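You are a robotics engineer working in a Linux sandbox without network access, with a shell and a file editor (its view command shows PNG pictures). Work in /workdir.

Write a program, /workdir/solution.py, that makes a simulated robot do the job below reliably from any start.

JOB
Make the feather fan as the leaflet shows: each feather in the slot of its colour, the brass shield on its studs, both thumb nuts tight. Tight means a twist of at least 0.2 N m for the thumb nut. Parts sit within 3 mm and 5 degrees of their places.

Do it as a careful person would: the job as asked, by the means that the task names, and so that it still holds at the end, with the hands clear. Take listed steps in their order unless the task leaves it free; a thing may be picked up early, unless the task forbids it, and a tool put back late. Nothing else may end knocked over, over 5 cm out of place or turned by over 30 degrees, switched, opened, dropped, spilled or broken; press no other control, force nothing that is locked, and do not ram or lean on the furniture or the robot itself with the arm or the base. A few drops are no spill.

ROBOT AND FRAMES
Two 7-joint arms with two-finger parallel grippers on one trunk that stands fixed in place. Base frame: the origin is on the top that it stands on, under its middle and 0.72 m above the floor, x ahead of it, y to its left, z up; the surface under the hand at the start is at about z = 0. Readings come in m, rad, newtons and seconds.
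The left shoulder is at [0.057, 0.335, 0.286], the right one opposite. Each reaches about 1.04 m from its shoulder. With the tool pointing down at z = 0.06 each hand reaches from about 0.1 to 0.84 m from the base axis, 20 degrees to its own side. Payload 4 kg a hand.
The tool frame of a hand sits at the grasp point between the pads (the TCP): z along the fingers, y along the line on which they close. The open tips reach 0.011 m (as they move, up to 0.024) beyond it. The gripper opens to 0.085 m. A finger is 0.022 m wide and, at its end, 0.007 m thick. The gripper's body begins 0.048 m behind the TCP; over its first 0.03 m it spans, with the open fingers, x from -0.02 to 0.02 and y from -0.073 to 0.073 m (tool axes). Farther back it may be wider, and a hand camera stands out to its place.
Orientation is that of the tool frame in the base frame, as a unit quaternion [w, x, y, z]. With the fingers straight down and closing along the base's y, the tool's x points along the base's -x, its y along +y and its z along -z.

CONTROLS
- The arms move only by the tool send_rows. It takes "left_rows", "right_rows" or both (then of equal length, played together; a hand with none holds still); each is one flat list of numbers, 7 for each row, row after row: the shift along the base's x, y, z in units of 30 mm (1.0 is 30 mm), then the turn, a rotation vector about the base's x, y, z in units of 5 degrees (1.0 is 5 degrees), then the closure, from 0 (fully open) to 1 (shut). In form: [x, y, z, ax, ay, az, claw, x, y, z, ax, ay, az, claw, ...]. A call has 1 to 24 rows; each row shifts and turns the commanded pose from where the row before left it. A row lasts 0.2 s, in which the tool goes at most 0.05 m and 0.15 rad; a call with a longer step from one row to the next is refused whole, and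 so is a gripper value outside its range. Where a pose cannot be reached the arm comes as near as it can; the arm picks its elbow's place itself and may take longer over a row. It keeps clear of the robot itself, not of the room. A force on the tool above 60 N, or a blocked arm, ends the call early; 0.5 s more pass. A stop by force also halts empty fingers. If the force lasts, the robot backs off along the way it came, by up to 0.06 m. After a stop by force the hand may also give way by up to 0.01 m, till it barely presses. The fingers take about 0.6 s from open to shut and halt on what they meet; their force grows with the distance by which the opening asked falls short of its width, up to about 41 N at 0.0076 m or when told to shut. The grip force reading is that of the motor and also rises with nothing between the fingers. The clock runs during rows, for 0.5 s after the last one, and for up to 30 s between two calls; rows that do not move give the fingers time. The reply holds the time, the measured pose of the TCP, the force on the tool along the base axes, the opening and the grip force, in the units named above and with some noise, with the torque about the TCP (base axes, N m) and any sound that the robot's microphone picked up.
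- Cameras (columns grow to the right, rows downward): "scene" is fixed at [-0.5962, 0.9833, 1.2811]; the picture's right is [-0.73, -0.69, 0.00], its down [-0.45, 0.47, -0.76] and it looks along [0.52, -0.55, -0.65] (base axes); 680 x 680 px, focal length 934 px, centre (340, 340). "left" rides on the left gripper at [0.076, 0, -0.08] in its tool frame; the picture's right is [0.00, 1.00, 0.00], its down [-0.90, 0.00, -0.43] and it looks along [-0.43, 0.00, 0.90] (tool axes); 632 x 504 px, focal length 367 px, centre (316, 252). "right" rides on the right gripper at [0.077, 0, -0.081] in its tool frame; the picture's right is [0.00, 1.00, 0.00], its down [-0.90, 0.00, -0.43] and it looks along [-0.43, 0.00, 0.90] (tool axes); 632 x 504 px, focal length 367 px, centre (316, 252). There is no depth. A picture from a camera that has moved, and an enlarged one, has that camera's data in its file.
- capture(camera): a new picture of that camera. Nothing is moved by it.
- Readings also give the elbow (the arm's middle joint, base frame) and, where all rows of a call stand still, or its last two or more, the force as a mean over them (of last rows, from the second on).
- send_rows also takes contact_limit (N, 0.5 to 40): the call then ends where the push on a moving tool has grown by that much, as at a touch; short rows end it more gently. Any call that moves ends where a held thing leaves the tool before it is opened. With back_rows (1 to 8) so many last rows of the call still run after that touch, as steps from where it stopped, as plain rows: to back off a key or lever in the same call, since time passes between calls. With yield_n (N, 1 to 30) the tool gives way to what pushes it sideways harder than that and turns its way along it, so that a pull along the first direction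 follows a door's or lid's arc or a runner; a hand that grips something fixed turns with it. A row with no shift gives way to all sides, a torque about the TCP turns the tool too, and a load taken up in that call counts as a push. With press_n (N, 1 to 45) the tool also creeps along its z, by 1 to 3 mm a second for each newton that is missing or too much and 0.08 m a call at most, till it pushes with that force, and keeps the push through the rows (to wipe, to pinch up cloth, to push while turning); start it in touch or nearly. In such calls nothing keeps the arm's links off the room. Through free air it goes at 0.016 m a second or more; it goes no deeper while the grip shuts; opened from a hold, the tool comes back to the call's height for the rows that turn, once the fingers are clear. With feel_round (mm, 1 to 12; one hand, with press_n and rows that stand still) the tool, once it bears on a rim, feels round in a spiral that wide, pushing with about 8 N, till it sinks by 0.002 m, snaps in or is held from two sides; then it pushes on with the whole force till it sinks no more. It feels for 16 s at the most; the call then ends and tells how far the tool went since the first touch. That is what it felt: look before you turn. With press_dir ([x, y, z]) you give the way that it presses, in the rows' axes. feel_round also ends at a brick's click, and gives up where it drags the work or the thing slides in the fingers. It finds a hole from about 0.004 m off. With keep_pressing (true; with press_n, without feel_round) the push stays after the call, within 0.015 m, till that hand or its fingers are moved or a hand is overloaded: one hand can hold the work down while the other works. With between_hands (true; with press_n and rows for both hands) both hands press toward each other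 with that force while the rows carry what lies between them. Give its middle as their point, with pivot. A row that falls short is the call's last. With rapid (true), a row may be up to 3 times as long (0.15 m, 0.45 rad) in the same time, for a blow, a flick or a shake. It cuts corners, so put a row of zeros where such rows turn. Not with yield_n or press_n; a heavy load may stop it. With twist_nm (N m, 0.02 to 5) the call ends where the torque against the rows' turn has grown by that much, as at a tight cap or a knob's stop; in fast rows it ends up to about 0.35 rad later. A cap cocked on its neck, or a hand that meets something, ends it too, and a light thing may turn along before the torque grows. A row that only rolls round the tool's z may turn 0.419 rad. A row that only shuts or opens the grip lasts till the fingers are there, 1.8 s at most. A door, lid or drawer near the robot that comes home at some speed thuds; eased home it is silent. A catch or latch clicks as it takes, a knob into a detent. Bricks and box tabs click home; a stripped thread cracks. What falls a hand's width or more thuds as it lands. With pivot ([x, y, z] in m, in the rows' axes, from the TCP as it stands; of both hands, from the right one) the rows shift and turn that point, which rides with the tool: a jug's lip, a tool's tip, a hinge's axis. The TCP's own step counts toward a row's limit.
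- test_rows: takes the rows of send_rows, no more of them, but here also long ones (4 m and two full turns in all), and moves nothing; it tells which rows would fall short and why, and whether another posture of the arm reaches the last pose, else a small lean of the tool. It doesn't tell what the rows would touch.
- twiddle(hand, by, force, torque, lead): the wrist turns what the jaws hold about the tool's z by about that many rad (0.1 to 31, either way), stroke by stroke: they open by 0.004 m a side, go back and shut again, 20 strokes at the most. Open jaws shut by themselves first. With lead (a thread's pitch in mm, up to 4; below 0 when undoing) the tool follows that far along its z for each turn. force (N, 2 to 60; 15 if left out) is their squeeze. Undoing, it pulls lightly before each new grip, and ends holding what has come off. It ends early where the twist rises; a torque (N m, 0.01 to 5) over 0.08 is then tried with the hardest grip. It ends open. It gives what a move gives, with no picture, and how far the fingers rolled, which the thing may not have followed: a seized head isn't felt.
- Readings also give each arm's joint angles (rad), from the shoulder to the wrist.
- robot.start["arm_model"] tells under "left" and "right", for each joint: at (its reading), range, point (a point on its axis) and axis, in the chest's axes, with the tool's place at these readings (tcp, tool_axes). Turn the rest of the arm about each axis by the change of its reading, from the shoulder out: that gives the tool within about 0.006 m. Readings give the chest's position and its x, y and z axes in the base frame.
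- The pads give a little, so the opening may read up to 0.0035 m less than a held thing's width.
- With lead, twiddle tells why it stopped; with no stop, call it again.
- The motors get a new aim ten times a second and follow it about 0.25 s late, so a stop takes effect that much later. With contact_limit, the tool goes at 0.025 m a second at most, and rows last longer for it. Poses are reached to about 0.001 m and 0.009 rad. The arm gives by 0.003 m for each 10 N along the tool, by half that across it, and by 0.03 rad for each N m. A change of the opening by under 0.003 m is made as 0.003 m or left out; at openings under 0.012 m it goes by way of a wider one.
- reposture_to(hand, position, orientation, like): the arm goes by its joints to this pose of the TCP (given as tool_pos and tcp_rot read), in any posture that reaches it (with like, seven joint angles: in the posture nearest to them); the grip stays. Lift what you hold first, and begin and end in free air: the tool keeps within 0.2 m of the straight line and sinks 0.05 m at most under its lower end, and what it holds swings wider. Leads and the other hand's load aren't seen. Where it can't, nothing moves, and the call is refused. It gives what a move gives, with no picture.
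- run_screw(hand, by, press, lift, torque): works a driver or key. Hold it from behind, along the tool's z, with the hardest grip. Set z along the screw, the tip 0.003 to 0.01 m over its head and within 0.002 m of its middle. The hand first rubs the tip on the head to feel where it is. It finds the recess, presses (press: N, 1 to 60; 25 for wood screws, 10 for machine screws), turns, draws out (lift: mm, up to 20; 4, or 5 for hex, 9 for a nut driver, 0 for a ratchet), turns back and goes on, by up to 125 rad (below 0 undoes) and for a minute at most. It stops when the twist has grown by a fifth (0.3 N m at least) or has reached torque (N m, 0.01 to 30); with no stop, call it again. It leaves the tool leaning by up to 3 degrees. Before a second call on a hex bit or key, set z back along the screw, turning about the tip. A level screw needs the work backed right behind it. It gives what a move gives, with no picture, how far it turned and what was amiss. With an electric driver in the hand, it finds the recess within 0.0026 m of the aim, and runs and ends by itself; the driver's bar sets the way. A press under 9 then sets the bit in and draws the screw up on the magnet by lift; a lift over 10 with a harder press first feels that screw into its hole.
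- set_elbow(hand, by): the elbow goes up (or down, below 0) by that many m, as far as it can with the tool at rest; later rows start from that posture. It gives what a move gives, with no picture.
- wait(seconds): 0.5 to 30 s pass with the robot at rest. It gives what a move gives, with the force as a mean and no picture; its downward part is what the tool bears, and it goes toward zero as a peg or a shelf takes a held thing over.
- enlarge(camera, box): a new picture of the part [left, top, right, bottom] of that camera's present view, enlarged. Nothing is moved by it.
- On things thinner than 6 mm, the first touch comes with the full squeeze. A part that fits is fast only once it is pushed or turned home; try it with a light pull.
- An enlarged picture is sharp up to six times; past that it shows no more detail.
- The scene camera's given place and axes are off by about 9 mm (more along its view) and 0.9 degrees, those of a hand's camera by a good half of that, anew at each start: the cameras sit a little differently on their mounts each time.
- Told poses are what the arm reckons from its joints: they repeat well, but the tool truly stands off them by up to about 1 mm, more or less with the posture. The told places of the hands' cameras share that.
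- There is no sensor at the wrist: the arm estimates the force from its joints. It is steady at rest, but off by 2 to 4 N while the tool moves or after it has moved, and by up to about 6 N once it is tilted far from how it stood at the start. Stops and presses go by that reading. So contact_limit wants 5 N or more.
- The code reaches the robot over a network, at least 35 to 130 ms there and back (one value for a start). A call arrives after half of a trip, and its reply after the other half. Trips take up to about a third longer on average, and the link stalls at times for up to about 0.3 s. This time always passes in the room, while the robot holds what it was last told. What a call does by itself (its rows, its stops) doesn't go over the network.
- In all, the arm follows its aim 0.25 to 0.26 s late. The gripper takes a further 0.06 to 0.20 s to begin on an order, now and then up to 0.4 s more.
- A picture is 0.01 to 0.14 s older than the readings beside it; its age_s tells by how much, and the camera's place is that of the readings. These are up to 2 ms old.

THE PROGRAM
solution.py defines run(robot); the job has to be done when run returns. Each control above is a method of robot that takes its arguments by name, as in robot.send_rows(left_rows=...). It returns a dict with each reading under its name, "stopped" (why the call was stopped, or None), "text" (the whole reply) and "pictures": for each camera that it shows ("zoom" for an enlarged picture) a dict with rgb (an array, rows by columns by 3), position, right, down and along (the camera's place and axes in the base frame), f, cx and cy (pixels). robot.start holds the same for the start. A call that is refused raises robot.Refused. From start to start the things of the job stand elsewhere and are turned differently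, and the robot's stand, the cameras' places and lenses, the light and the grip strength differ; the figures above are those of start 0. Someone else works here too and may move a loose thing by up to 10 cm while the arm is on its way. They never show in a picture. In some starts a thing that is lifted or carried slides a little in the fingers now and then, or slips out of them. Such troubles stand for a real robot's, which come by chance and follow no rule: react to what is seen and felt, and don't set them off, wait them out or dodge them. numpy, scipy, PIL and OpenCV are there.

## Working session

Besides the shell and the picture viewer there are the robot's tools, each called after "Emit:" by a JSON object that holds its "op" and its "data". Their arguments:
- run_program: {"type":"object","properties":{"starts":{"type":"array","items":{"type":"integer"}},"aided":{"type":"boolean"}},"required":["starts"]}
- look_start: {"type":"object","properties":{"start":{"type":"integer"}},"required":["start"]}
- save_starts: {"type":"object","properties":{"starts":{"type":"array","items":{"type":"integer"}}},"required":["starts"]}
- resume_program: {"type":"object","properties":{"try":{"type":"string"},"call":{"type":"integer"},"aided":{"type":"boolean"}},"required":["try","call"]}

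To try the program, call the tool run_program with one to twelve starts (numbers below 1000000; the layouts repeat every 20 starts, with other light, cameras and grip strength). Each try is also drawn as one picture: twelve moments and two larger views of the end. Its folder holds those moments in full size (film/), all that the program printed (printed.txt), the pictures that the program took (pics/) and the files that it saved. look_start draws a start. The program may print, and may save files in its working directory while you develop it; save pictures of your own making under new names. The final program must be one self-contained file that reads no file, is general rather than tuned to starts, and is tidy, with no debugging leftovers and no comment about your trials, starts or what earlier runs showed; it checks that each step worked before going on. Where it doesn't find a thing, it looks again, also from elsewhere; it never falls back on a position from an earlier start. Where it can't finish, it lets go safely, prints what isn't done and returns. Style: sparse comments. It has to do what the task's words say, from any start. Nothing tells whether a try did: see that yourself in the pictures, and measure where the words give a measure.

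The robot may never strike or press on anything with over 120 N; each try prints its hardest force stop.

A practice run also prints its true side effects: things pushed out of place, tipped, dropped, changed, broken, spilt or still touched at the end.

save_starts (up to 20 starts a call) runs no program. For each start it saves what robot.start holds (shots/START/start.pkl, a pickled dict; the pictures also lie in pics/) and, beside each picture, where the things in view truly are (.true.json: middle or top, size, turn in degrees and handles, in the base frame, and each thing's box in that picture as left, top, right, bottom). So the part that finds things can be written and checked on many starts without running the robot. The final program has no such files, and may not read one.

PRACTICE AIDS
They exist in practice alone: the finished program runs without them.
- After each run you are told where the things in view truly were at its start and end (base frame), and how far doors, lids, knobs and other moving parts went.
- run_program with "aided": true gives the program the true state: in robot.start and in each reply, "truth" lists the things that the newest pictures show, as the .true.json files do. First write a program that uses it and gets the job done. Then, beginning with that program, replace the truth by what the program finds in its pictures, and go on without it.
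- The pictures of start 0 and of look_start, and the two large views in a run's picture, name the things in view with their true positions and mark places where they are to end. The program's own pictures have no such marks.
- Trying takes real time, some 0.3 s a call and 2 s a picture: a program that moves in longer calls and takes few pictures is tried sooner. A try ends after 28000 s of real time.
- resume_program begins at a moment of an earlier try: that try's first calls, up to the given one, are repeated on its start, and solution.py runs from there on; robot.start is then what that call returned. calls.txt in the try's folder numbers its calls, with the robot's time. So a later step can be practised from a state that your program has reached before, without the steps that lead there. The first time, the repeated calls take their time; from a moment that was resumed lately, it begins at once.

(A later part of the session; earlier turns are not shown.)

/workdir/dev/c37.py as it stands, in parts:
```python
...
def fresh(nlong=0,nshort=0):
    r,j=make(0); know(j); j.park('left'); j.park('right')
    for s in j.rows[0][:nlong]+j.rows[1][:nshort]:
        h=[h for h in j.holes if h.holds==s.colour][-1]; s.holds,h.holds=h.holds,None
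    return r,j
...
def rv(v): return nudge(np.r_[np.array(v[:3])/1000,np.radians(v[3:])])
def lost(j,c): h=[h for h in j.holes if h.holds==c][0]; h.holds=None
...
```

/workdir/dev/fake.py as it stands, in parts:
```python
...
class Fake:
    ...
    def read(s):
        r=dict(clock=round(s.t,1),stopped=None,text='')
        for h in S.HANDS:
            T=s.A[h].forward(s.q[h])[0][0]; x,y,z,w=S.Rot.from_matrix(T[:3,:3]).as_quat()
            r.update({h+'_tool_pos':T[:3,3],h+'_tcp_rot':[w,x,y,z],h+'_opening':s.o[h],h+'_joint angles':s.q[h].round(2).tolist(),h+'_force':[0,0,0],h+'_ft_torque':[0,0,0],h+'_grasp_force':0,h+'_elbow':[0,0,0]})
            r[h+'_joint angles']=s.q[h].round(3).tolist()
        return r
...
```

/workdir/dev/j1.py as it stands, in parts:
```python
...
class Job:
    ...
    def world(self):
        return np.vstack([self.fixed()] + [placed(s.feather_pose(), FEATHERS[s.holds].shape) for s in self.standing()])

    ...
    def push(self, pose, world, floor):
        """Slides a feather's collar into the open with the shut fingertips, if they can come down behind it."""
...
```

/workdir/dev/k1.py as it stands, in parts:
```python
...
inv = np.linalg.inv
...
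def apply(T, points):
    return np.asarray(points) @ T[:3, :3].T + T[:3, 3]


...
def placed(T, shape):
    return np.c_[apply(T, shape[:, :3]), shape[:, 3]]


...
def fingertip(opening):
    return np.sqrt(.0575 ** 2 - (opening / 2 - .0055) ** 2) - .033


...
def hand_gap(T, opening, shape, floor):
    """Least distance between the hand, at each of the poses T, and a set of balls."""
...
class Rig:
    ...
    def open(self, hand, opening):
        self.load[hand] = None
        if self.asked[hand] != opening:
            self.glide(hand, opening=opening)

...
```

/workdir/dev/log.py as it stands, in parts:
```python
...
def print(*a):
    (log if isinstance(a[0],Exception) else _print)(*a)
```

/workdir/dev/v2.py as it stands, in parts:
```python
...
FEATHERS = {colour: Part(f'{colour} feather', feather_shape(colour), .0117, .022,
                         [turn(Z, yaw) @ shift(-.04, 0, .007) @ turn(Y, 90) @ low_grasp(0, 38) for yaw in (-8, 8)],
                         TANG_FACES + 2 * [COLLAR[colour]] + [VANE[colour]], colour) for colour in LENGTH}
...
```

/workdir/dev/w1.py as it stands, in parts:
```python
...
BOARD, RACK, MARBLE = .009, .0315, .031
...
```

```bash
cd /workdir/dev; cat w1.py; cat v2.py
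```

```text
# ---- the parts, in metres; a feather's frame lies where its tang enters a slot, z along the quill

BOARD, RACK, MARBLE = .009, .0315, .031
ARCH_AXIS, ARCH_RADIUS, TANG = .007, .074, .0205
ROWS = ((.0492, {-40: 'red', -24: 'green', -8: 'brown', 8: 'brown', 24: 'green', 40: 'red'}),
        (.0192, {-32: 'yellow', -16: 'blue', 0: 'white', 16: 'blue', 32: 'yellow'}))
LENGTH = dict(red=.1545, green=.1545, brown=.1545, yellow=.1095, blue=.1095, white=.1095)
STUDS, STUD_TOP = np.array([[-.038, -.068, MARBLE], [-.038, .068, MARBLE]]), .047
SHIELD_SEAT, NUT_HEIGHT, NUT_SEAT, PITCH = shift(-.032, 0, MARBLE), .013, .0465, .001


def on_arch(x, angle, radius=ARCH_RADIUS):
    return shift(x, 0, ARCH_AXIS) @ turn(X, -angle) @ shift(z=radius)


STEM = np.vstack([rod((0, 0, .008), (0, 0, .023), .006, 4), rod((0, 0, .003 - TANG), (0, 0, 0), .003, 4)])


def feather_shape(colour):
    length, parts = LENGTH[colour], [STEM]
    for z in np.arange(.03, length, .006):
        half = min(.017, .006 + .031 * (z - .028) / (length - .028), .008 + .6 * (length - z)) - .0015
        parts.append(rod((0, -half, z), (0, half, z), .0015, 5))
    return np.vstack(parts)


RACK_SHAPE = slab((-.012, .012), (-.02, .02), 0, .006)
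FOOT_SHAPE = np.vstack([slab((-.065, .065), (-.12, .12), MARBLE, .008)]
                       + [placed(on_arch(0, a), rod((.014, 0, -.006), (.054, 0, -.006), .006, 6)) for a in range(-70, 71, 7)]
                       + [rod(s, s + .013 * Z, .003, 4) for s in STUDS])
SHIELD_SHAPE = np.vstack([slab((-.02, .032), (-.082, .082), .003, .0045), rod((0, 0, .005), (0, 0, .012), .009, 2)]
                         + [placed(turn(X, a), rod((.0305, 0, .02), (.0305, 0, .045), .003, 5)) for a in range(-90, 91, 12)])
NUT_SHAPE = balls([[.0065 * np.cos(a), .0065 * np.sin(a), -.0065] for a in np.arange(6) * np.pi / 3], .0065)


def feather_grasp(heading, tilt, reach=.011):
    """The tool in a feather's frame: the pads hold the collar and pass under the vane."""
    return shift(z=.025) @ pointing(heading, tilt) @ shift(.011, 0, reach - .025)


def low_grasp(heading, tilt):
    """For a lying feather: the fingertips reach only just past its axis."""
    return feather_grasp(heading, tilt, .005 / np.sin(np.radians(tilt)))


def shield_grasp(heading, tilt):
    return shift(z=.006) @ pointing(heading, tilt) @ shift(z=-.0235)


def nut_grasp(heading, tilt, depth=.009):
    return shift(z=-depth) @ pointing(heading, tilt) @ shift(z=-.023)


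GRASP_OPENING, RELEASE_OPENING = .02, .0155
# where a lying feather can be pinched: how far from the collar's middle, how thick it is there, at which tilts
PINCHES = ((0, .0117, (30, 38, 45, 60, 90)), (-.01, .0117, (45, 60, 90)), (.009, .0117, (90,)), (-.028, .0062, (60, 90)))
PADS = shift(-.008, 0, .019)
GRASPS = [(heading, tilt) for headings, tilts in (((-15, 15, 165, 195), (30, 25, 35, 22)),
                                                  ((-105, -75, 75, 105), (35, 30, 42)),
                                                  ((-45, 45, 135, 225), (35, 40, 45)))
          for tilt in tilts for heading in headings]
BRASS_GRASPS = [(side * heading, tilt) for tilt in (8, 0, 16, 28)
                for heading in (15, 30, 45, 60, 0, *range(75, 181, 15)) for side in (-1, 1)]


def feather_path(seat, grasp):
    """Tool poses: standing off, over the slot, in the slot, and drawn back from the collar."""
    return [seat @ shift(z=.035) @ grasp @ shift(z=-.055), seat @ shift(z=TANG + .005) @ grasp, seat @ grasp,
            seat @ grasp @ shift(z=-.028)]


def approach(tool):
    return [shift(z=.06) @ tool @ shift(z=-.04), tool @ shift(z=-.025), tool]


def laid_down(grasp):
    """How a feather is laid on the table from this grasp: nearly level, its vane as flat as the hand allows."""
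    heading = np.degrees(np.arctan2(grasp[1, 2], grasp[0, 2]))
    roll = np.clip((heading + 90) % 180 - 90, -45, 45) - heading
    return shift(-.06, 0, .004) @ turn(Y, 75) @ shift(z=TANG) @ turn(Z, roll)


class Socket:
    """A slot of the arch (with its colour and angle) or a hole in a rack."""

    def __init__(self, pose, colour=None, angle=0, holds=None):
        self.pose, self.colour, self.angle, self.holds = pose, colour, angle, holds

    def feather_pose(self):
        sag = 3.4 * np.sign(self.angle)
        return self.pose @ shift(z=-.01) @ turn(X, -sag) @ shift(z=.01)


# ---- how the parts look

def fingers(opening):
    return [Solid(box(*b)) for b in hand_boxes(opening)[:10] + [-.0007, .0007]]


def vane_edge(colour, margin=0.):
    t, half = np.array([(0, 2.5), (.25, 10), (.4, 14), (.55, 16.2), (.67, 16.6), (.8, 15), (.9, 12), (.97, 8), (1, 3)]).T
    return np.array([[0, side * (h / 1000 + margin), z] for side in (-1, 1)
                     for h, z in zip(half, .028 + t * (LENGTH[colour] - .028))])


COLLAR_AXIS = np.linspace((0, 0, .007), (0, 0, .022), 3)


def feather_probes(colour):
    edge, outside, collar = vane_edge(colour), vane_edge(colour, .006), COLLAR_AXIS
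    return [(np.vstack([collar[:1], edge[[1, 10, 2, 11, 3, 12, 4, 13, 6, 15]] * [1, .55, 1]]), colour, .6), (collar, colour, .4),
            (np.r_[outside[1:8:2], outside[10:17:2], [[0, 0, LENGTH[colour] + .007]]], colour, -.5),
            (np.r_[ring(.012, .012, 4), ring(.012, .03, 4)][1::2], colour, -.3), (-collar[:2], 'white', .2)]


DOTS = [mark(on_arch(x - .007, angle, .0752), lathe((.0032, 0)), colour) for x, row in ROWS for angle, colour in row.items()]
DOT_CENTRES = np.array([dot.points.mean(0) for dot in DOTS])
MOUTH = box((-.0032, .0032), (-.0042, .0042), [0])
ARCH_MARKS = DOTS + [mark(on_arch(x, angle), MOUTH, 'dark') for x, row in ROWS for angle in row]
FOOT_PROBES = [(np.array([m.points.mean(0) for m in ARCH_MARKS if m.paint == paint]), paint, weight)
               for paint, weight in dict(green=.2, blue=.2, yellow=.2, red=.2, dark=.2).items()]
FOOT_PROBES += [(points + [.014, 0, 0], paint, -weight) for points, paint, weight in FOOT_PROBES]
HOLE_MARKS = 2 * [mark(np.eye(4), .94 * MOUTH, None)] + [mark(np.eye(4), box((-.0128, .0128), (-.06, .06), [0]), 'wood')]
RIM = np.vstack([np.linspace(MOUTH[a], MOUTH[b], 4, endpoint=False) for a, b in ((0, 1), (1, 3), (3, 2), (2, 0))])
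HOLE_PROBES = [(np.vstack([.4 * RIM, .75 * RIM]), 'shade', 1), (np.vstack([1.2 * RIM, 1.45 * RIM]), 'shade', -1)]
RACK_PROBES = HOLE_PROBES + [(box((-.01, .01), (-.015, .015), [0]), 'wood', .3), (box((-.016, .016), [0], [0]), 'wood', -.3)]
FOOT_BULK = [Solid(box((-.067, .067), (-.122, .122), (BOARD, MARBLE))),
             Solid([on_arch(x, angle)[:3, 3] for x in (.008, .06) for angle in range(-70, 71, 10)])]
STUD_LOOK = [Solid(lathe((.003, 0), (.003, .015), (.0023, .016)) + stud, 'brass') for stud in STUDS]

TANG_FACES = facets(np.vstack([box((-.00253, .00253), (-.00353, .00353), (.0039 - TANG, .003)),
                               box((-.0011, .0011), (-.0019, .0019), [-TANG])]), 'grey')
COLLAR = {c: Solid(lathe((.004, .0025), (.006, .00465), (.006, .0255), (.0028, .03)), c) for c in LENGTH}
VANE = {c: Solid(np.vstack([vane_edge(c) + side * .0004 * X for side in (-1, 1)]), c) for c in LENGTH}

SHIELD_LOOK = [Solid(box((-.0197, .032), (-.082, .082), (0, .0025)), 'brass'),
               Solid([[x, .0463 * np.cos(a), .0026 + .0463 * np.sin(a)] for x in (.029, .032)
                      for a in np.linspace(0, np.pi, 17)], 'brass'),
               Solid(lathe((.009, .009), (.009, .019), (.0063, .022)), 'brass')]
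SHIELD_LOOK += [mark(shift(-.006, y, .0025), lathe((.0037, 0)), None) for y in STUDS[:, 1]]
SHIELD_PROBES = [(box((-.015, .005, .024), (-.077, -.04, .04, .077), [.0025]), 'brass', 1),
                 (box([-.026], (-.07, -.03, .03, .07), [0]), 'brass', -.3), (box([.039], (-.07, .07), [0]), 'brass', -.2),
                 (box((-.01, .02), (-.089, .089), [0]), 'brass', -.3), (box([-.006], STUDS[:, 1], [.002]), 'brass', -.2)]
NUT_LOOK = [Solid(lathe((.0123, 0), (.0128, -.001), (.0128, -.008), (.0123, -.009)), 'brass'),
            mark(np.eye(4), lathe((.0123, 0)), 'brass'), mark(np.eye(4), lathe((.0033, 0)), 'dark')]
NUT_PROBES = [(ring(.008), 'brass', .7), (np.zeros((1, 3)), 'dark', .3), (ring(.021, -.004), 'brass', -.6)]
YAWS = [turn(Z, a) for a in range(0, 360, 4)]


def find_foot(pictures, area):
    blue = FOOT_PROBES[1][0][0]
    poses = spread_out(spots(pictures, 'blue', .008, area, [blue[2]], 600, .002), YAWS, blue)
    return search(pictures, FOOT_PROBES, poses, (1.5, 1.5, 1.5, 0, 0, 2), 1)


def find_hole(pictures, pose):
    poses = np.array([pose @ shift(x, y) for x, y in product(np.linspace(-.006, .006, 13), repeat=2)])
    return search(pictures, HOLE_PROBES, poses, (.5, .5, 0, 0, 0, 0), 1)[0][1]


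def find_standing(pictures, area, colour):
    probes = [(np.linspace((0, 0, .008), (0, 0, .024), 3), colour, .7), (ring(.0095), 'wood', .3), (ring(.012, .02), colour, -.4)]
    poses = spread_out(spots(pictures, colour, .012, area, [RACK + .018], 3000, .002), [np.eye(4)], .018 * Z)
    return search(pictures, probes, poses, (1, 1, 0, 0, 0, 0), 4)


def find_feather(pictures, area, colour):
    turns = [yaw @ turn(Y, lean) @ turn(Z, roll) for yaw in YAWS[::2]
             for lean, roll in ((30, 45), (55, 0), (75, 0), (90, 0), (110, 0), (55, 90), (75, 90), (95, 90))]
    places = spots(pictures, colour, .025, area, BOARD + np.array([.003, .025, .05, .08, .11]), 600, .005)
    poses = spread_out(places, turns, .65 * LENGTH[colour] * Z)
    return search(pictures, feather_probes(colour), poses[poses[:, 2, 3] > 0], (3, 3, 4, 3, 4, 10), 6)


def find_in_sockets(pictures, sockets, colour):
    """A feather that stands in one of the sockets, if only by the tip of its tang."""
    poses = [socket.pose @ turn(X, a) @ turn(Y, b) @ shift(z=up)
             for socket, a, b, up in product(sockets, (-14, 0, 14), (-14, 0, 14), (0, .012))]
    return search(pictures, feather_probes(colour), np.array(poses), (1, 1, 2, 2, 2, 3), 1)


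def find_shield(pictures, area):
    places = spots(pictures, 'brass', .04, area, BOARD + np.array([.0025, .0105, .025, .04]), 2000, .006)
    poses = spread_out(places, YAWS, np.array([0, .04, .0025]))
    leans = [np.eye(4), turn(X, 15), turn(X, -15), turn(Y, 22), turn(Y, -22)]
    fits = [pin_down(pictures, SHIELD_PROBES, SHIELD_LOOK, level(T, T[2, 3]) @ leans, (4, 4, 6, 4, 6, 3))
            for score, T in search(pictures, SHIELD_PROBES, poses, (3, 3, 2, 2, 2, 2), 2) if score > .5]
    pose, seen = best_of(fits)
    if seen < .37 or pose[2, 2] < .8:
        return []
    return [level(pose, pose[2, 3]) if pose[2, 2] > .996 else pose]


def find_nuts(pictures, area):
    places = spots(pictures, 'brass', .022, area, NUT_HEIGHT + np.array([0, BOARD, MARBLE]), 6000, .0025)
    found = search(pictures, NUT_PROBES, spread_out(places, [np.eye(4)], .008 * X), (1, 1, 1, 0, 0, 0), 4)
    fits = [align(pictures, NUT_LOOK, T, (2, 2, 2, 0, 0, 0)) for score, T in found if score > .42]
    return [pose for pose, seen in fits if seen > .28]


# berth: the room it is given when carried; retakes: grasps that serve once it has been laid at the origin
Part = namedtuple('Part', 'name shape width berth retakes look colour number find rest', defaults=[None] * 4)
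FEATHERS = {colour: Part(f'{colour} feather', feather_shape(colour), .0117, .022,
                         [turn(Z, yaw) @ shift(-.04, 0, .007) @ turn(Y, 90) @ low_grasp(0, 38) for yaw in (-8, 8)],
                         TANG_FACES + 2 * [COLLAR[colour]] + [VANE[colour]], colour) for colour in LENGTH}
SHIELD = Part('shield', SHIELD_SHAPE, .0177, .007, [shield_grasp(heading, 8) for heading in (-15, 15)],
              SHIELD_LOOK, None, 1, find_shield, shift(z=.001))
NUT = Part('thumb nut', NUT_SHAPE, .0254, .01, [shift(z=NUT_HEIGHT) @ nut_grasp(heading, 8) for heading in (-30, 30)],
           NUT_LOOK, None, 2, find_nuts, shift(z=NUT_HEIGHT + .001))


def viewpoint(target, heading, tilt, distance):
    return shift(*target) @ pointing(heading, tilt) @ frame(CAMERA[:3, :3]) @ shift(z=-distance) @ inv(CAMERA)


def around(point, reach):
    return point[:2] - reach, point[:2] + reach


class Cameras:
    """The hands' cameras; mount is how far each truly sits off its told place."""

    def __init__(self, rig):
        self.rig, self.mount, self.cast = rig, dict.fromkeys(HANDS, np.eye(4)), {}

    def take(self, hand, at, size, masks=10):
        robot, tool = self.rig.robot, self.rig.pose(hand)
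        lens = robot.start['pictures'][hand]
        whole, local = np.array(lens['rgb'].shape[1::-1]), apply(inv(tool @ CAMERA @ self.mount[hand]), at)
        half = whole / 2 * max(lens['f'] * size / abs(local[2]) / whole[0], 1 / 6)
        if half[0] < .45 * whole[0]:
            middle = np.clip(lens['f'] * local[:2] / local[2] + [lens['cx'], lens['cy']], half, whole - half)
            reply = robot.enlarge(camera=hand, box=np.r_[middle - half, middle + half].astype(int).tolist())
        else:
            reply = robot.capture(camera=hand)
        data, = reply['pictures'].values()
        if hand not in self.cast:
            self.cast[hand] = colour_cast(data['rgb'])
        return Picture(data, hand, self.mount[hand], self.cast[hand]).hide(fingers(self.rig.opening(hand))[:masks], tool)

    def calibrate(self, hand, sightings, foot):
        """Fits the camera's mount and the foot's place to pictures of the coloured dots from several sides."""
        moved = lambda v: foot @ nudge([*v[6:8], 0, 0, 0, v[8]])

        def errors(v):
            for picture, _ in sightings:
                picture.pose = picture.told @ nudge(v)
            off = [(picture.project(apply(moved(v), DOT_CENTRES)) - dots) / picture.f for picture, dots in sightings]
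            return np.r_[250 * np.ravel(off), 30 * v[:3], 20 * v[3:6]]

        best = least_squares(errors, np.zeros(9), x_scale=.01)
        if len(sightings) < 3 or best.fun.std() > .5:
            raise Mishap(f'the {hand} camera has no good views of the foot')
        self.mount[hand] = nudge(best.x)
        return moved(best.x)
```

```bash
cd /workdir/dev; for s in 87 88 89 90; do echo == $s; grep -E "@@|MISHAP|ODD|# (set_down|fit_shield|start_nut)|fetched|force" ../runs/026_start$s/log.txt | sed -E "s/  */ /g; s/call.*//; s/\('[a-z]* feather', [^)]*\),? ?//g; s/\('feather board[^)]*\),? ?//" | cut -c1-210 | awk '!seen[substr($0,8)]++' | head -22; done
```

```text
== 87
 98.9 # fit_shield 
 142.8 fetched shield left (-30, 8) 0.0179
 150.2 @@ FORCED DROP at [268.6 35.7 72.5 -0.6 -0.1 -0.2]
 153.2 MISHAP go the shield slipped in the left hand [0.0, 0.0851]
 176.5 ODD [('brass shield', [0.289, 0.036, 0.067], -77.0, 24), ('thumb nut', [0.215, 0.27, 0.016], -90.0, 0), ('thumb nut', [0.215, 0.34, 0.016], -90.0, 0), ]
 176.5 # fit_shield 
 201.8 MISHAP fetch the shield lies out of reach [0.0851, 0.0851]
 302.9 MISHAP go the left arm finds no way to [0. 0. 0.3] [0.0851, 0.0851]
== 88
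 98.1 # fit_shield 
 141.3 fetched shield left (-30, 8) 0.0178
 143.2 @@ FORCED DROP at [ 254. -131.5 65.9 -0.1 0.4 -1.3]
 146.3 MISHAP go the shield slipped in the left hand [0.0, 0.0851]
 167.9 ODD [('brass shield', [0.257, -0.131, 0.036], -91.0, 0), ('thumb nut', [0.215, 0.27, 0.016], -90.0, 0), ('thumb nut', [0.215, 0.34, 0.016], -90.0, 0), ]
 167.9 # fit_shield 
 213.4 fetched shield left (0, 8) 0.0178
 229.1 # start_nut 
 260.5 fetched thumb nut right (15, 8) 0.0252
 261.7 @@ FORCED DROP at [248.3 198.4 71.7 0.1 1.1 2.8]
 264.8 MISHAP go the thumb nut slipped in the right hand [0.0339, 0.0]
 271.9 ODD [('brass shield', [0.283, 0.086, 0.058], -90.0, 0), ('thumb nut', [0.215, 0.201, 0.016], -101.0, 180), ('thumb nut', [0.215, 0.34, 0.016], -90.0, 0), ]
 288.1 fetched thumb nut right (60, 8) 0.0252
 289.5 @@ FORCED DROP at [243.7 201.3 73.2 -8.5 -3. 1.3]
 300.6 ODD [('brass shield', [0.283, 0.086, 0.058], -90.0, 0), ('thumb nut', [0.215, 0.201, 0.016], -101.0, 180), ('thumb nut', [0.22, 0.166, 0.016], 14.0, 180), ]
 362.5 fetched thumb nut right (-45, 0) 0.0259
 391.8 fetched thumb nut right (-15, 0) 0.0255
 392.8 @@ FORCED DROP at [245.8 139.8 58.1 0.3 0. 3.1]
 396.2 MISHAP go the thumb nut slipped in the right hand [0.0851, 0.0]
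 403.4 ODD [('brass shield', [0.283, 0.086, 0.058], -90.0, 0), ('thumb nut', [0.272, 0.017, 0.046], -15.0, 180), ('thumb nut', [0.195, 0.124, 0.016], 83.0, 180), ]
 460.6 @@ FORCED DROP at [253. 144.4 86. 0.9 -6.3 50. ]
 471.4 ODD [('brass shield', [0.283, 0.086, 0.058], -90.0, 0), ('thumb nut', [0.272, 0.017, 0.046], -15.0, 180), ('thumb nut', [0.221, 0.157, 0.021], 93.0, 90), ]
== 89
 97.8 # fit_shield 
 141.1 fetched shield left (-30, 8) 0.018
 159.0 # start_nut 
 192.2 fetched thumb nut right (15, 8) 0.0248
 194.3 @@ FORCED DROP at [267. 96. 87.9 -0. 0.4 16.3]
 197.9 MISHAP go the thumb nut slipped in the right hand [0.0343, 0.0]
 205.2 ODD [('brass shield', [0.284, 0.084, 0.058], -90.0, 0), ('thumb nut', [0.175, 0.179, 0.016], 150.0, 180), ('thumb nut', [0.215, 0.34, 0.016], -90.0, 0), ]
 220.9 fetched thumb nut right (60, 8) 0.0252
 224.5 @@ FORCED DROP at [266.1 56.5 89.3 -2.9 -0.2 -21.5]
 235.5 ODD [('brass shield', [0.284, 0.084, 0.058], -90.0, 0), ('thumb nut', [0.175, 0.179, 0.016], 150.0, 180), ('thumb nut', [0.265, 0.055, 0.041], -98.0, 0), ]
 294.4 fetched thumb nut right (-15, 0) 0.026
 419.9 MISHAP fetch the thumb nut lies out of reach [0.0852, 0.0852]
 440.8 ODD [('brass shield', [0.284, 0.084, 0.058], -90.0, 0), ('thumb nut', [0.272, 0.017, 0.046], -155.0, 180), ('thumb nut', [0.264, 0.056, 0.041], -99.0, 0), ]
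 488.9 fetched thumb nut left (60, 16) 0.026
 490.3 @@ FORCED DROP at [279.3 93.7 91.7 -2.1 2.9 -6.1]
 493.4 MISHAP go the thumb nut slipped in the left hand [0.0, 0.0852]
 512.0 ODD [('brass shield', [0.284, 0.084, 0.058], -90.0, 0), ('thumb nut', [0.272, 0.017, 0.046], -155.0, 180), ('thumb nut', [0.279, 0.057, 0.041], 112.0, 180), ]
 620.6 MISHAP fetch the thumb nut lies out of reach [0.0848, 0.0852]
 761.8 MISHAP fetch a thumb nut is not to be found [0.0848, 0.0852]
== 90
 96.6 # fit_shield 
 140.0 fetched shield left (-30, 8) 0.018
 141.8 @@ FORCED DROP at [ 257.8 -142. 56.1 0.2 0.3 -1.5]
 145.4 MISHAP go the shield slipped in the left hand [0.0, 0.0852]
 167.1 ODD [('brass shield', [0.267, -0.138, 0.047], -92.0, 8), ('thumb nut', [0.215, 0.27, 0.016], -90.0, 0), ('thumb nut', [0.215, 0.34, 0.016], -90.0, 0), ]
 167.1 # fit_shield 
 212.7 fetched shield left (0, 8) 0.018
 218.0 @@ FORCED DROP at [266.8 59.1 89.4 -0.7 1.4 3.8]
 241.2 ODD [('brass shield', [0.285, 0.059, 0.068], -83.0, 25), ('thumb nut', [0.215, 0.27, 0.016], -90.0, 0), ('thumb nut', [0.215, 0.34, 0.016], -90.0, 0), ]
 266.0 MISHAP fetch the shield lies out of reach [0.0852, 0.0852]
 495.1 MISHAP go the left arm finds no way to [0.1 0.3 0.3] [0.0852, 0.0852]
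```

```bash
cd /workdir/dev; cat c55.py; cat d0.py; cat fake.py | head -70
```

```text
exec(open('/workdir/dev/c37.py').read().split("which=")[0])
def show_way(j,c,T):
    world=j.world(); t=time.time(); ways=list(j.pinches(T,[],world,BOARD))
    if ways:
        w=max(ways,key=lambda w:w[0]); return 'pinch n=%d g%.2f w%.4f %s %.0fs'%(len(ways),w[0]/.3,w[3],w[1],time.time()-t)
    got=[]; go=j.go; gl=j.rig.glide; j.go=lambda h,p,*a:got.append((h,p)); j.rig.glide=lambda *a,**k:True
    ok=j.push(T,world,BOARD); j.go=go; j.rig.glide=gl
    if not ok: return 'STUCK %.0fs'%(time.time()-t)
    h,p=got[0]; mv=(p[-1]-p[1])[:3,3]; T2=shift(*mv-.003*unit(mv))@T
    return 'push %s %s off-axis %.0f then %s %.0fs'%(h,mv[:2]*1000,np.degrees(np.arccos(-T[:3,2]@unit(mv))),len(list(j.pinches(T2,[],world,BOARD))),time.time()-t)
if sys.argv[1]=='rec':
    for nl,ns,c,v in ((6,4,'yellow',[349.5,249.0,16.5,-42.8,-96.6,-111.6]),(5,0,'red',[366.6,259.5,15.4,-76.2,63.5,102.7]),(5,0,'red',[359.9,258.2,16.9,-81.1,62.4,75.6]),(6,0,'yellow',[285.3,-182.1,17.7,81.2,66.7,-81.0]),(6,0,'yellow',[379.0,-225.6,16.2,99.0,29.8,-125.7]),(6,4,'white',[322.4,325.8,18.8,-80.1,-67.5,-78.4]),(6,1,'blue',[354.2,374.1,16.5,-77.7,30.3,27.5]),(0,0,'red',[341.7,336.1,15.4,64.1,66.5,-87.2]),(5,0,'red',[341.7,336.1,15.4,64.1,66.5,-87.2]),(0,0,'red',[308.9,403.7,43.,109.4,48.4,-87.9])):
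        r,j=fresh(nl,ns)
        if any(h.holds==c for h in j.holes): lost(j,c)
        print(nl,ns,c,v[:3],show_way(j,c,rv(v)))
else:
    rng=np.random.default_rng(1); r,j=fresh(6,5); world=j.world(); n=0
    while n<40:
        T=shift(rng.uniform(.24,.44),rng.choice([-1,1])*rng.uniform(.18,.42),.0155)@turn(Z,rng.uniform(0,360))@turn(Y,93); sh=placed(T,FEATHERS['blue'].shape)
        if ball_gap([sh[:,:3]*[1,1,0]+.0255*Z],sh[:,3],world)[0]<0 or np.abs(sh[:,1]).max()>.45 or ball_gap([sh[:8,:3]+.01*Z],sh[:8,3],world)[0]>.014: continue
        n+=1; print((T[:2,3]*1000).round(),round(np.degrees(np.arctan2(T[1,2],T[0,2]))),show_way(j,'blue',T))
import os; os.environ['OMP_NUM_THREADS']='1';os.environ['OPENBLAS_NUM_THREADS']='1'
import pickle,glob,sys,time
def use(*fs):
    for f in fs: exec(compile(open('/workdir/dev/'+f).read(),f,'exec'),globals())
use('k1.py','w1.py')
np.set_printoptions(precision=3,suppress=True,linewidth=200)
def load(f): return pickle.load(open(f,'rb'))
def files(p): return sorted(glob.glob('/workdir/runs/'+p))
def montage(ims,cols,sc=1):
    ims=[cv2.resize(i,(int(632*sc),int(504*sc)),interpolation=cv2.INTER_AREA) for i in ims]
    while len(ims)%cols: ims.append(ims[0]*0)
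    cv2.imwrite('/workdir/pics/m.png',np.vstack([np.hstack(ims[i:i+cols]) for i in range(0,len(ims),cols)])[...,::-1])
use('v1.py','v2.py')
from functools import cache
@cache
def cast_of(d,h):
    fs=sorted(glob.glob(d+'/shot_*survey_'+h+'.pkl')) or sorted(glob.glob(d+'/shot_*lying*.pkl'))
    return colour_cast(load(fs[0])['pic']['rgb'])
def pic(f,mount=np.eye(4)):
    s=load(f); h=s['cam']; T=s['tool'][h]
    p=Picture(s['pic'],h,mount,cast_of(os.path.dirname(f),h)).hide(fingers(s['opening'][h]),T); p.s=s; p.tool=T; return p
def draw(p,solids,pose,col=(0,255,255),im=None,gain=1.4):
    im=np.clip(p.rgb*255*gain,0,255).astype(np.uint8) if im is None else im
    for u in p.project(p.outline(solids,pose)[0]): cv2.circle(im,tuple((u*16).astype(int)),20,col,-1,cv2.LINE_AA,4)
    return im
def vec(T): return np.r_[T[:3,3]*1000,np.degrees(Rot.from_matrix(T[:3,:3]).as_rotvec())]
def rec(f):
    r=load(f); ps=[]
    for d in r['ps']:
        p=Picture.__new__(Picture); p.rgb=np.float32(cv2.imdecode(d['jpg'],1))/220; p.clear=cv2.imdecode(d['clear'],0); p.maps={}
        for k in ('pose','told','f','centre','hand'): setattr(p,k,d[k])
        ps.append(p)
    r['ps']=ps; r['solids']=[Solid(*s) for s in r['solids']]; r['f']=f; return r
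def show(rs,cols=4,sc=.6,gain=1.1):
    ims=[]
    for r in rs:
        for p in r['ps'][:3]:
            im=np.clip(p.rgb*255*gain*(.55+.45*p.clear[...,None]),0,255).astype(np.uint8)
            im=draw(p,r['solids'],r['out'],im=im); cv2.putText(im,'%s %s %.2f'%(r['f'][20:].replace('.pkl','').replace('tart',''),r['who'][:14],r['seen']),(4,22),0,.7,(255,255,0),2); ims.append(im)
    montage(ims,cols,sc)
def recs(run,*ns): return [rec('/workdir/runs/%s/a%04d.pkl'%(run,n)) for n in ns]
import json
def survey_pics(run):
    """the six survey pictures of a run, with the mounts from its log"""
    import re
    line=[l for l in open('/workdir/runs/%s/log.txt'%run) if 'SURVEY' in l][0]
    ms=[np.array([float(v) for v in a.split(',')]) for a in re.findall(r'array\(\[([^\]]*)\]\)',line)[:2]]
    M={h:nudge(np.r_[m[:3]/1000,np.radians(m[3:])]) for h,m in zip(HANDS,ms)}; ps=[]; cast={}
    for f in [f for f in files(run+'/pics/*.png') if '000_' not in f][:6]:
        d=json.load(open(f[:-3]+'json')); d['rgb']=cv2.imread(f)[...,::-1]; h=f[:-4].split('_')[-1]
        cast.setdefault(h,colour_cast(d['rgb'])); p=Picture(d,h,M[h],cast[h]); p.hide(fingers(.085),p.told@inv(CAMERA)); ps.append(p)
    return ps
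def hsv_at(p,pts):
    i=p.pixels(pts); ok=p.clear[i]>0
    if ok.sum()<len(pts)/2: return None
    return np.median(cv2.cvtColor(p.rgb[i][ok][None],cv2.COLOR_RGB2HSV)[0],0).round(2).tolist()
def zoomed(p,solids,pose,gain=1.1):
    im=np.clip(p.rgb*255*gain*(.55+.45*p.clear[...,None]),0,255).astype(np.uint8)
    return draw(p,solids,pose,im=im) if solids else im
"""Kinematic stand-in for the robot, to dry-run motion code offline."""
import os; os.environ['OMP_NUM_THREADS']='1';os.environ['OPENBLAS_NUM_THREADS']='1'
import sys,pickle,numpy as np
sys.path.insert(0,'/workdir'); import solution as S
class Fake:
    class Refused(Exception): pass
    def __init__(s,n):
        s.start=pickle.load(open(f'/workdir/shots/{n}/start.pkl','rb')); s.A={h:S.Arm(s.start,h) for h in S.HANDS}
        s.q={h:np.array(s.start[h+'_joint angles']) for h in S.HANDS}; s.o={h:.085 for h in S.HANDS}; s.t=0; s.ease=9
    def read(s):
        r=dict(clock=round(s.t,1),stopped=None,text='')
        for h in S.HANDS:
            T=s.A[h].forward(s.q[h])[0][0]; x,y,z,w=S.Rot.from_matrix(T[:3,:3]).as_quat()
            r.update({h+'_tool_pos':T[:3,3],h+'_tcp_rot':[w,x,y,z],h+'_opening':s.o[h],h+'_joint angles':s.q[h].round(2).tolist(),h+'_force':[0,0,0],h+'_ft_torque':[0,0,0],h+'_grasp_force':0,h+'_elbow':[0,0,0]})
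            r[h+'_joint angles']=s.q[h].round(3).tolist()
        return r
    def reposture_to(s,hand,position,orientation,like):
        s.t+=np.abs(like-s.q[hand]).max()/.33+.5; s.q[hand]=np.array(like); return s.read()
    def send_rows(s,**k):
        for h in S.HANDS:
            for r in np.reshape(k.get(h+'_rows',[]),(-1,7)):
                T=s.A[h].forward(s.q[h])[0][0]; T[:3,3]+=r[:3]*.03; T[:3,:3]=S.Rot.from_rotvec(r[3:6]*np.radians(5)).as_matrix()@T[:3,:3]
                s.q[h]=s.A[h].inverse(T,s.q[h])[0][0]; s.o[h]=max(.012,.085*(1-r[6])); s.t+=.2
                if s.A[h].ease(s.q[h])<.6: print('LOW EASE',h,s.q[h].round(2))
        s.t+=.6
        if k.get('feel_round'):
            T=s.A[h].forward(s.q[h])[0][0]; T[2,3]-=.0105; s.q[h]=s.A[h].inverse(T,s.q[h])[0][0]
        return s.read()
    def wait(s,seconds): s.t+=seconds; return s.read()
    def capture(s,**k): return dict(pictures={'x':None})
    enlarge=capture
if __name__=='__main__':
    os.makedirs('/tmp/f',exist_ok=True); os.chdir('/tmp/f'); S.run(Fake(int(sys.argv[1])))
```

```bash
cd /workdir/dev; sed -n 1,30p c37.py | cut -c1-250; cat > c56.py <<'E'
exec(open('/workdir/dev/c37.py').read().split("which=")[0])
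for nl,ns,c,v in ((6,0,'yellow',[272.9,337.3,16.1,-77.5,32.3,30.]),(6,2,'blue',[321.5,-239.7,18.9,79.5,-12.8,7.4]),(3,0,'green',[328.7,375.,17.1,63.9,73.8,-58.6])):
  r,j=fresh(nl,ns); T=rv(v)
  if any(h.holds==c for h in j.holes): lost(j,c)
  for k in range(3):
    got=[]; j.go=lambda h,p,*a:got.append((h,p)); j.rig.glide=lambda *a,**k:True
    ok=j.push(T,j.world(),BOARD); h,p=got[0]; low=p[1]; tip=apply(low,[0,0,fingertip(0)])
    print(c,'axis',T[:3,2].round(2).tolist(),'collar',(apply(T,.015*Z)*1000).round(),h,'tip',(tip*1000).round(),'in feather',(apply(inv(T),tip)*1000).round(),'move',((p[-1]-low)[:3,3]*1000).round(),'z',low[:3,2].round(2).tolist(),'y',low[:3,1].round(2).tolist(),'gap',hand_gap(p[1:],0,j.world(),0)*1000,'own',hand_gap(p[1:2],0,placed(T,FEATHERS[c].shape),0)*1000)
E
python c56.py
```

```text
exec(open('/workdir/dev/dry.py').read().split("if __name__")[0])
import pickle,re
P.pose=np.eye(4)
def fresh(nlong=0,nshort=0):
    r,j=make(0); know(j); j.park('left'); j.park('right')
    for s in j.rows[0][:nlong]+j.rows[1][:nshort]:
        h=[h for h in j.holes if h.holds==s.colour][-1]; s.holds,h.holds=h.holds,None
    return r,j
S.Job.follow_foot=lambda s:None; S.find_hole=lambda ps,pose:pose
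def rv(v): return nudge(np.r_[np.array(v[:3])/1000,np.radians(v[3:])])
def lost(j,c): h=[h for h in j.holes if h.holds==c][0]; h.holds=None
def flat_after(T):
    yaw=np.degrees(np.arctan2(T[1,2],T[0,2])); return shift(*T[:2,3],.015)@turn(Z,yaw)@turn(Y,92)
which=sys.argv[1]
if which=='lay':
  for colour,hand,g,w in (('green','left',feather_grasp(195,30),.0029),('red','left',feather_grasp(-105,42),.0117),('white','right',low_grasp(15,90),.0117),('green','right',low_grasp(75,60),.0117)):
    r,j=fresh(2) if colour!='white' else fresh(6,2); lost(j,colour); t=time.time()
    j.go(hand,[shift(.3,.05*SIDE[hand],.25)@pointing(0,20)]); r.want=r.o[hand]=w; j.rig.asked[hand]=0; j.rig.state=r.read()
    L=j.rig.load[hand]=Load(FEATHERS[colour],inv(g),w); L.shelved=True
    j.set_down(hand,L); T=j.held(hand); print(colour,hand,'laid',S.vec(T),'axis',T[:3,2]*10,'roll',T[2,1],round(time.time()-t))
    j.rig.load[hand]=None; j.let_go(); r.want=.0117; t=time.time()
    j.pick_up(colour,flat_after(T)); print('   missing',j.missing(),round(time.time()-t))
if which=='drag':
    r,j=fresh(6,1); lost(j,'blue'); t=time.time(); T=rv([354.2,374.1,16.5,-77.7,30.3,27.5]); r.want=.0117
    print(j.pick_up('blue',T),j.last_place,j.missing(),round(time.time()-t))
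    T[:2,3]+=j.last_place[:2]-apply(T,.0145*Z)[:2]; print(j.pick_up('blue',T),j.last_place,j.missing(),round(time.time()-t))
    r,j=fresh(0); lost(j,'red'); t=time.time(); T=rv([341.7,336.1,15.4,64.1,66.5,-87.2])
    j.recover=lambda c:j.pick_up(c,T if not j.hand or 1 else T)
    print(j.persist(j.fill,j.rows[0]),j.missing(),[s.holds for s in j.rows[0]],round(time.time()-t))
if which=='brass':
yellow axis [0.07, 0.99, 0.13] collar [274. 352.  18.] right tip [273. 376.  17.] in feather [ 1.  5. 38.] move [-14. -51.   0.] z [0.1, 0.36, -0.93] y [-0.24, -0.9, -0.37] gap [ 1.9  8.7 14.6] own [-5.8]
yellow axis [0.07, 0.99, 0.13] collar [274. 352.  18.] right tip [273. 376.  17.] in feather [ 1.  5. 38.] move [-14. -51.   0.] z [0.1, 0.36, -0.93] y [-0.24, -0.9, -0.37] gap [ 1.9  8.7 14.6] own [-5.8]
yellow axis [0.07, 0.99, 0.13] collar [274. 352.  18.] right tip [273. 376.  17.] in feather [ 1.  5. 38.] move [-19. -71.   0.] z [0.1, 0.36, -0.93] y [-0.24, -0.9, -0.37] gap [ 1.9 11.6 14.6] own [-5.8]
blue axis [-0.08, -0.98, 0.17] collar [ 320. -254.   21.] left tip [ 327. -277.   20.] in feather [ 7. -7. 37.] move [ 0. 73.  0.] z [0.0, -0.37, -0.93] y [-0.0, 0.93, -0.37] gap [1.5 4.3 7.5] own [-6.]
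blue axis [-0.08, -0.98, 0.17] collar [ 320. -254.   21.] left tip [ 327. -277.   20.] in feather [ 7. -7. 37.] move [ 0. 73.  0.] z [0.0, -0.37, -0.93] y [-0.0, 0.93, -0.37] gap [1.5 4.3 7.5] own [-6.]
blue axis [-0.08, -0.98, 0.17] collar [ 320. -254.   21.] left tip [ 327. -277.   20.] in feather [ 7. -7. 37.] move [ 0. 73.  0.] z [0.0, -0.37, -0.93] y [-0.0, 0.93, -0.37] gap [1.5 4.3 7.5] own [-6.]
green axis [0.19, -0.98, -0.03] collar [332. 360.  17.] left tip [326. 339.  16.] in feather [ -0. -10.  35.] move [10. 37.  0.] z [-0.36, 0.1, -0.93] y [-0.26, -0.97, 0.0] gap [ 2.8  7.9 11.5] own [-4.2]
green axis [0.19, -0.98, -0.03] collar [332. 360.  17.] left tip [326. 339.  16.] in feather [ -0. -10.  35.] move [10. 37.  0.] z [-0.36, 0.1, -0.93] y [-0.26, -0.97, 0.0] gap [ 2.8  7.9 11.5] own [-4.2]
green axis [0.19, -0.98, -0.03] collar [332. 360.  17.] left tip [332. 337.  16.] in feather [ 0. -4. 37.] move [ 0. 73.  0.] z [-0.37, 0.0, -0.93] y [-0.0, -1.0, 0.0] gap [10.4 10.4 10.4] own [-4.3]
```

```bash
cd /workdir/dev; cat v1.py; grep -l "recover white" ../runs/02[3-6]*/log.txt | tr '\n' ' '
```

```text
# ---- seeing

BINS = 121
# hue, its tolerance, and the least saturation
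PAINTS = dict(red=(3, 11, .4), brown=(26, 6, .43), brass=(42, 8, .35), yellow=(51, 9, .35), green=(128, 22, .3),
              blue=(220, 20, .3), wood=(33, 8, .2))


def likeness(rgb, paint):
    hsv = cv2.cvtColor(np.float32(rgb).reshape(1, -1, 3), cv2.COLOR_RGB2HSV).reshape(rgb.shape)
    hue, saturation, value = np.moveaxis(hsv, -1, 0)
    if paint == 'dark':
        return np.clip(1.6 - 7 * value, 0, 1)
    if paint == 'shade':
        return 1 - value
    if paint in ('white', 'grey'):
        return np.clip(1.8 - 6 * saturation, 0, 1) * np.clip(6 * value - .6, 0, 1)
    middle, tolerance, least = PAINTS[paint]
    off = ((hue - middle + 180) % 360 - 180) / tolerance
    like = np.exp(-off ** 4) * np.clip(.5 + 4 * (saturation - least), 0, 1)
    if paint == 'brass':
        glare = np.clip(6 * value - 3.4, 0, 1) * np.clip(3 * value - 2.3 + 8 * (rgb[..., 1] - rgb[..., 2]), 0, 1)
        return np.maximum(like, glare)
    return like


def colour_cast(rgb):
    pixels = rgb[::4, ::4].reshape(-1, 3).astype(float)
    tint = np.log(pixels[(pixels.min(1) > 30) & (pixels.max(1) < 250)])
    tint -= tint.mean(1, keepdims=True)
    grey = np.zeros(3)
    for reach in (.3, .2, .12, .08, .06, .06):
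        grey = np.median(tint[norm(tint - grey, axis=1) < reach], 0)
    return np.exp(grey)


class Solid:
    """A convex piece of a part, or a flat mark on it that is seen from the side it faces."""

    def __init__(self, points, paint=None, facing=None):
        self.points, self.paint, self.facing = np.reshape(points, (-1, 3)), paint, facing
        self.planes = None if facing is not None else np.unique(ConvexHull(self.points).equations.round(7), axis=0)

    def hides(self, eye, points):
        height = self.planes[:, :3] @ eye + self.planes[:, 3] + .0002
        slope = (points - eye) @ self.planes[:, :3].T
        cross = -height / np.where(np.abs(slope) < 1e-12, 1e-12, slope)
        return np.where(slope < 0, cross, 0).max(1) < np.where(slope >= 0, cross, 1).min(1)


def lathe(*profile):
    return np.array([[r * np.cos(a), r * np.sin(a), z] for r, z in profile for a in np.arange(24) * np.pi / 12])


def ring(radius, z=0., n=8):
    return lathe((radius, z))[::24 // n]


def box(xs, ys, zs):
    return np.array(list(product(xs, ys, zs)))


def mark(T, points, paint):
    return Solid(apply(T, points), paint, T[:3, 2])


def facets(points, paint):
    """A convex solid as its flat faces, so that the creases between them count as edges."""
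    return [Solid(points[np.abs(points @ plane[:3] + plane[3]) < 1e-6], paint, plane[:3]) for plane in Solid(points).planes]


class Picture:
    def __init__(self, data, hand, mount, cast):
        self.hand = hand
        rgb = data['rgb'] / cast / 255
        # A burnt-out channel is brighter than it reads.
        rgb = np.where(data['rgb'] > 245, np.maximum(rgb, rgb[..., 1:2] * [1.08, 1, 1]), rgb)
        self.rgb = cv2.GaussianBlur(np.float32(rgb), None, .7)
        self.told = frame(Rot.from_matrix(np.c_[data['right'], data['down'], data['along']]).as_matrix(), data['position'])
        self.pose, self.f, self.centre = self.told @ mount, data['f'], np.array([data['cx'], data['cy']]) - .5
        self.clear = np.pad(np.ones(np.array(self.rgb.shape[:2]) - 6, np.uint8), 3)
        self.maps = {}

    def hide(self, solids, pose):
        for solid in solids:
            points = apply(pose, solid.points)
            if apply(inv(self.pose), points)[:, 2].min() > .005:
                cv2.fillConvexPoly(self.clear, cv2.convexHull(np.int32(self.project(points).round())), 0)
        self.maps = {}
        return self

    def map(self, paint):
        if paint not in self.maps:
            like = likeness(self.rgb, paint)
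            if paint == 'white':
                value = self.rgb.mean(2)
                around = cv2.medianBlur(np.uint8(200 * value), 2 * int(self.f / 9) + 1) / 200
                like = like * np.clip(4 * (value / (around + .02) - 1), 0, 1)
            self.maps[paint] = cv2.GaussianBlur(np.float32(like), None, 1.2) * self.clear
        return self.maps[paint]

    def pixels(self, points):
        u, v = np.moveaxis(self.project(points) + .5, -1, 0)
        return np.clip(v, 0, self.clear.shape[0] - 1).astype(int), np.clip(u, 0, self.clear.shape[1] - 1).astype(int)

    def project(self, points):
        local = (points - self.pose[:3, 3]) @ self.pose[:3, :3]
        return self.f * local[..., :2] / np.maximum(local[..., 2:], 1e-3) + self.centre

    def outline(self, solids, pose):
        """Points on the visible edges of the solids, their outward normals in the picture, and their solids."""
        eye, found = apply(inv(pose), self.pose[:3, 3]), []
        for index, solid in enumerate(solids):
            if solid.facing is None or unit(eye - solid.points.mean(0)) @ solid.facing > .15:
                pixels = self.project(apply(pose, solid.points))
                hull = cv2.convexHull(np.float32(pixels), returnPoints=False)[:, 0]
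                hull = np.r_[hull, hull[0]]
                sides = np.diff(pixels[hull], axis=0)
                way = np.r_[0, np.cumsum(norm(sides, axis=1))]
                n = int(np.clip(way[-1] / 7, 10, 80))
                stops = (np.arange(n) + .5) / n * way[-1]
                points = np.stack([np.interp(stops, way, axis) for axis in solid.points[hull].T], 1)
                normals = unit(sides[np.searchsorted(way, stops) - 1]) @ [[0, -1], [1, 0]]
                found.append(np.c_[points, normals, np.full(n, index)])
        found = np.vstack(found + [np.zeros((0, 6))])
        points = apply(pose, found[:, :3])
        seen = self.clear[self.pixels(points)] > 0
        for index, solid in enumerate(solids):
            if solid.facing is None:
                seen &= ~solid.hides(eye, found[:, :3]) | (found[:, 5] == index)
        return points[seen], found[seen, 3:5], found[seen, 5].astype(int)

    def edges(self, points, normals, reach, paints):
        """How much like the edge of a thing of that paint each place across the outline looks."""
        across = normals[:, None] * (reach[:, None] * np.linspace(-1, 1, BINS))[..., None]
        line = np.float32(self.project(points)[:, None] + across)
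        along = np.float32(normals[:, None, ::-1] * [-1, 1])
        rgb = sum(cv2.remap(self.rgb, line + k * along, None, cv2.INTER_LINEAR, borderMode=cv2.BORDER_REPLICATE)
                  for k in (-3, -1.5, 0, 1.5, 3)) / 5
        smooth = gaussian_filter1d(rgb, 3, axis=1, mode='nearest')
        step = 8 * norm(gaussian_filter1d(rgb, 3, axis=1, order=1, mode='nearest'), axis=2) / (smooth.mean(2) + .15)
        step /= step.max(1, keepdims=True) + .06
        inside = smooth[:, np.maximum(np.arange(BINS) - 9, 0)]
        for paint in set(paints) - {None}:
            step[paints == paint] *= .3 + .7 * likeness(inside[paints == paint], paint)
        return step


def align(pictures, solids, pose, spread, pivot=None, trust=.3):
    """Fits a part's outline to the pictures. spread tells how far it may be off, along and about the axes of
    the pivot, in mm and degrees. Gives its pose and how well its outline was seen, from 0 to 1."""
    pivot = pose if pivot is None else pivot
    spread = np.array(spread) * np.repeat([.001, np.pi / 180], 3)
    moved = lambda change: pivot @ nudge(change * spread) @ inv(pivot) @ pose
    paints, random = np.array([solid.paint for solid in solids]), np.random.default_rng(0)
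    mean, scatter = np.zeros(6), np.eye(6)
    for _ in range(4):
        here, tables, slopes = moved(mean), [], []
        for picture in pictures:
            points, normals, owner = picture.outline(solids, here)
            if len(points):
                steps = [picture.project(apply(moved(mean + d) @ inv(here), points)) for d in .01 * np.eye(6)]
                slope = ((np.array(steps) - picture.project(points)) * normals).sum(2).T * 100
                reach = np.maximum(3 * np.sqrt(((slope @ scatter) * slope).sum(1)), 9)
                tables.append(picture.edges(points, normals, reach, paints[owner]))
                slopes.append(slope / reach[:, None] * (BINS // 2))
        if not tables:
            return pose, 0.
        table, slope, origin = np.pad(np.vstack(tables), ((0, 0), (1, 1))), np.vstack(slopes), mean
        rows = np.arange(len(table))
        read = lambda change: table[rows, np.clip((change - origin) @ slope.T + BINS / 2 + 1, 0, BINS + 1).astype(int)]
        wide = scatter
        for n in (3000, 600, 400, 300, 300):
            trials = np.vstack([mean, random.multivariate_normal(mean, scatter, n)])
            score = trust * read(trials).sum(1) - (trials ** 2).sum(1) / 2
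            best = trials[np.argsort(-score)[:30]]
            mean, scatter = best[:15].mean(0), 1.5 * np.cov(best.T) + .02 * scatter
        scatter = 2 * scatter + .06 * wide
    return moved(mean), read(mean).sum() / (len(rows) + 8)


def best_of(fits):
    return max(fits, key=lambda fit: fit[1], default=(None, 0))


def share(pictures, points, paint):
    """How much of the paint the pictures show at each set of points."""
    pixels = [picture.pixels(points) for picture in pictures]
    shown = sum(picture.map(paint)[at].mean(-1) for picture, at in zip(pictures, pixels))
    return shown / np.maximum(sum(picture.clear[at].mean(-1) for picture, at in zip(pictures, pixels)), min(len(pictures), 1.5))


def rate(pictures, probes, poses):
    """probes: (points, paint, weight) with the paint that a part shows there, or for a weight below 0 does not."""
    scores = []
    for T in np.array_split(np.float32(poses), len(poses) // 20000 + 1):
        scores.append(sum(weight * share(pictures, points @ T[:, :3, :3].transpose(0, 2, 1) + T[:, None, :3, 3], paint)
                          for points, paint, weight in probes))
    return np.hstack(scores)


def spots(pictures, paint, size, area, heights, n, pitch):
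    """The n points of a grid over the area (two corners) that show a patch of the paint, no larger than size."""
    grid = np.stack(np.meshgrid(*[np.arange(a, b, pitch) for a, b in zip(*area)], heights), -1).reshape(-1, 1, 3)
    score = share(pictures, np.float32(grid), paint)
    grid, score = grid[score > .2], score[score > .2]
    return grid[np.argsort(share(pictures, np.float32(grid + ring(size)), paint) - score)[:n], 0]


def spread_out(places, turns, anchor):
    """Poses that have each of the turns and bring the anchor to each of the places."""
    poses = np.tile(np.array(turns), (len(places), 1, 1, 1))
    poses[..., :3, 3] = places[:, None] - poses[..., :3, :3] @ anchor
    return poses.reshape(-1, 4, 4)


def search(pictures, probes, poses, spread, n):
    """The n best places for a part, with their scores, starting from many poses."""
    random, found = np.random.default_rng(0), []
    spread, middle = np.array(spread) * np.repeat([.001, np.pi / 180], 3), probes[0][0].mean(0)
    ends = np.c_[probes[0][0][[0, -1]], np.ones(2)].T
    apart = lambda a, b: norm((a - b)[..., :3, :] @ ends, axis=-2).max(-1) > .015
    poses = poses[np.argsort(-rate(pictures, probes, poses))] if len(poses) else poses
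    while len(poses) and len(found) < 2 * n + 4:
        best, poses = poses[0], poses[apart(poses, poses[0])]
        for scale in .8 ** np.arange(8):
            change = random.normal(0, scale * spread, (200, 6)) * (np.arange(200) > 0)[:, None]
            trials = np.tile(np.eye(4), (200, 1, 1))
            trials[:, :3, :3] = Rot.from_rotvec(change[:, 3:]).as_matrix()
            trials[:, :3, 3] = change[:, :3] + middle - trials[:, :3, :3] @ middle
            scores = rate(pictures, probes, best @ trials)
            best = best @ trials[scores.argmax()]
        found.append((scores.max(), best))
    found.sort(key=lambda entry: -entry[0])
    return [(score, T) for i, (score, T) in enumerate(found) if all(apart(T, better) for _, better in found[:i])][:n]


def pin_down(pictures, probes, solids, starts, spread):
    """The best fit of a part's outline that is reached from any of several rough poses."""
    fits = []
    for start in starts:
        pose = search(pictures, probes, start[None], 1.5 * np.array(spread), 1)[0][1]
        for scale in (1, .5):
            pose, seen = align(pictures, solids, pose, scale * np.array(spread), pose @ shift(*probes[0][0].mean(0) / 2))
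        fits.append((pose, seen))
    return best_of(fits)
../runs/023_start47/log.txt ../runs/023_start49/log.txt ../runs/024_start60/log.txt ../runs/025_start70/log.txt ../runs/025_start77/log.txt ../runs/025_start78/log.txt ../runs/026_start80/log.txt ../runs/026_start83/log.txt 
```

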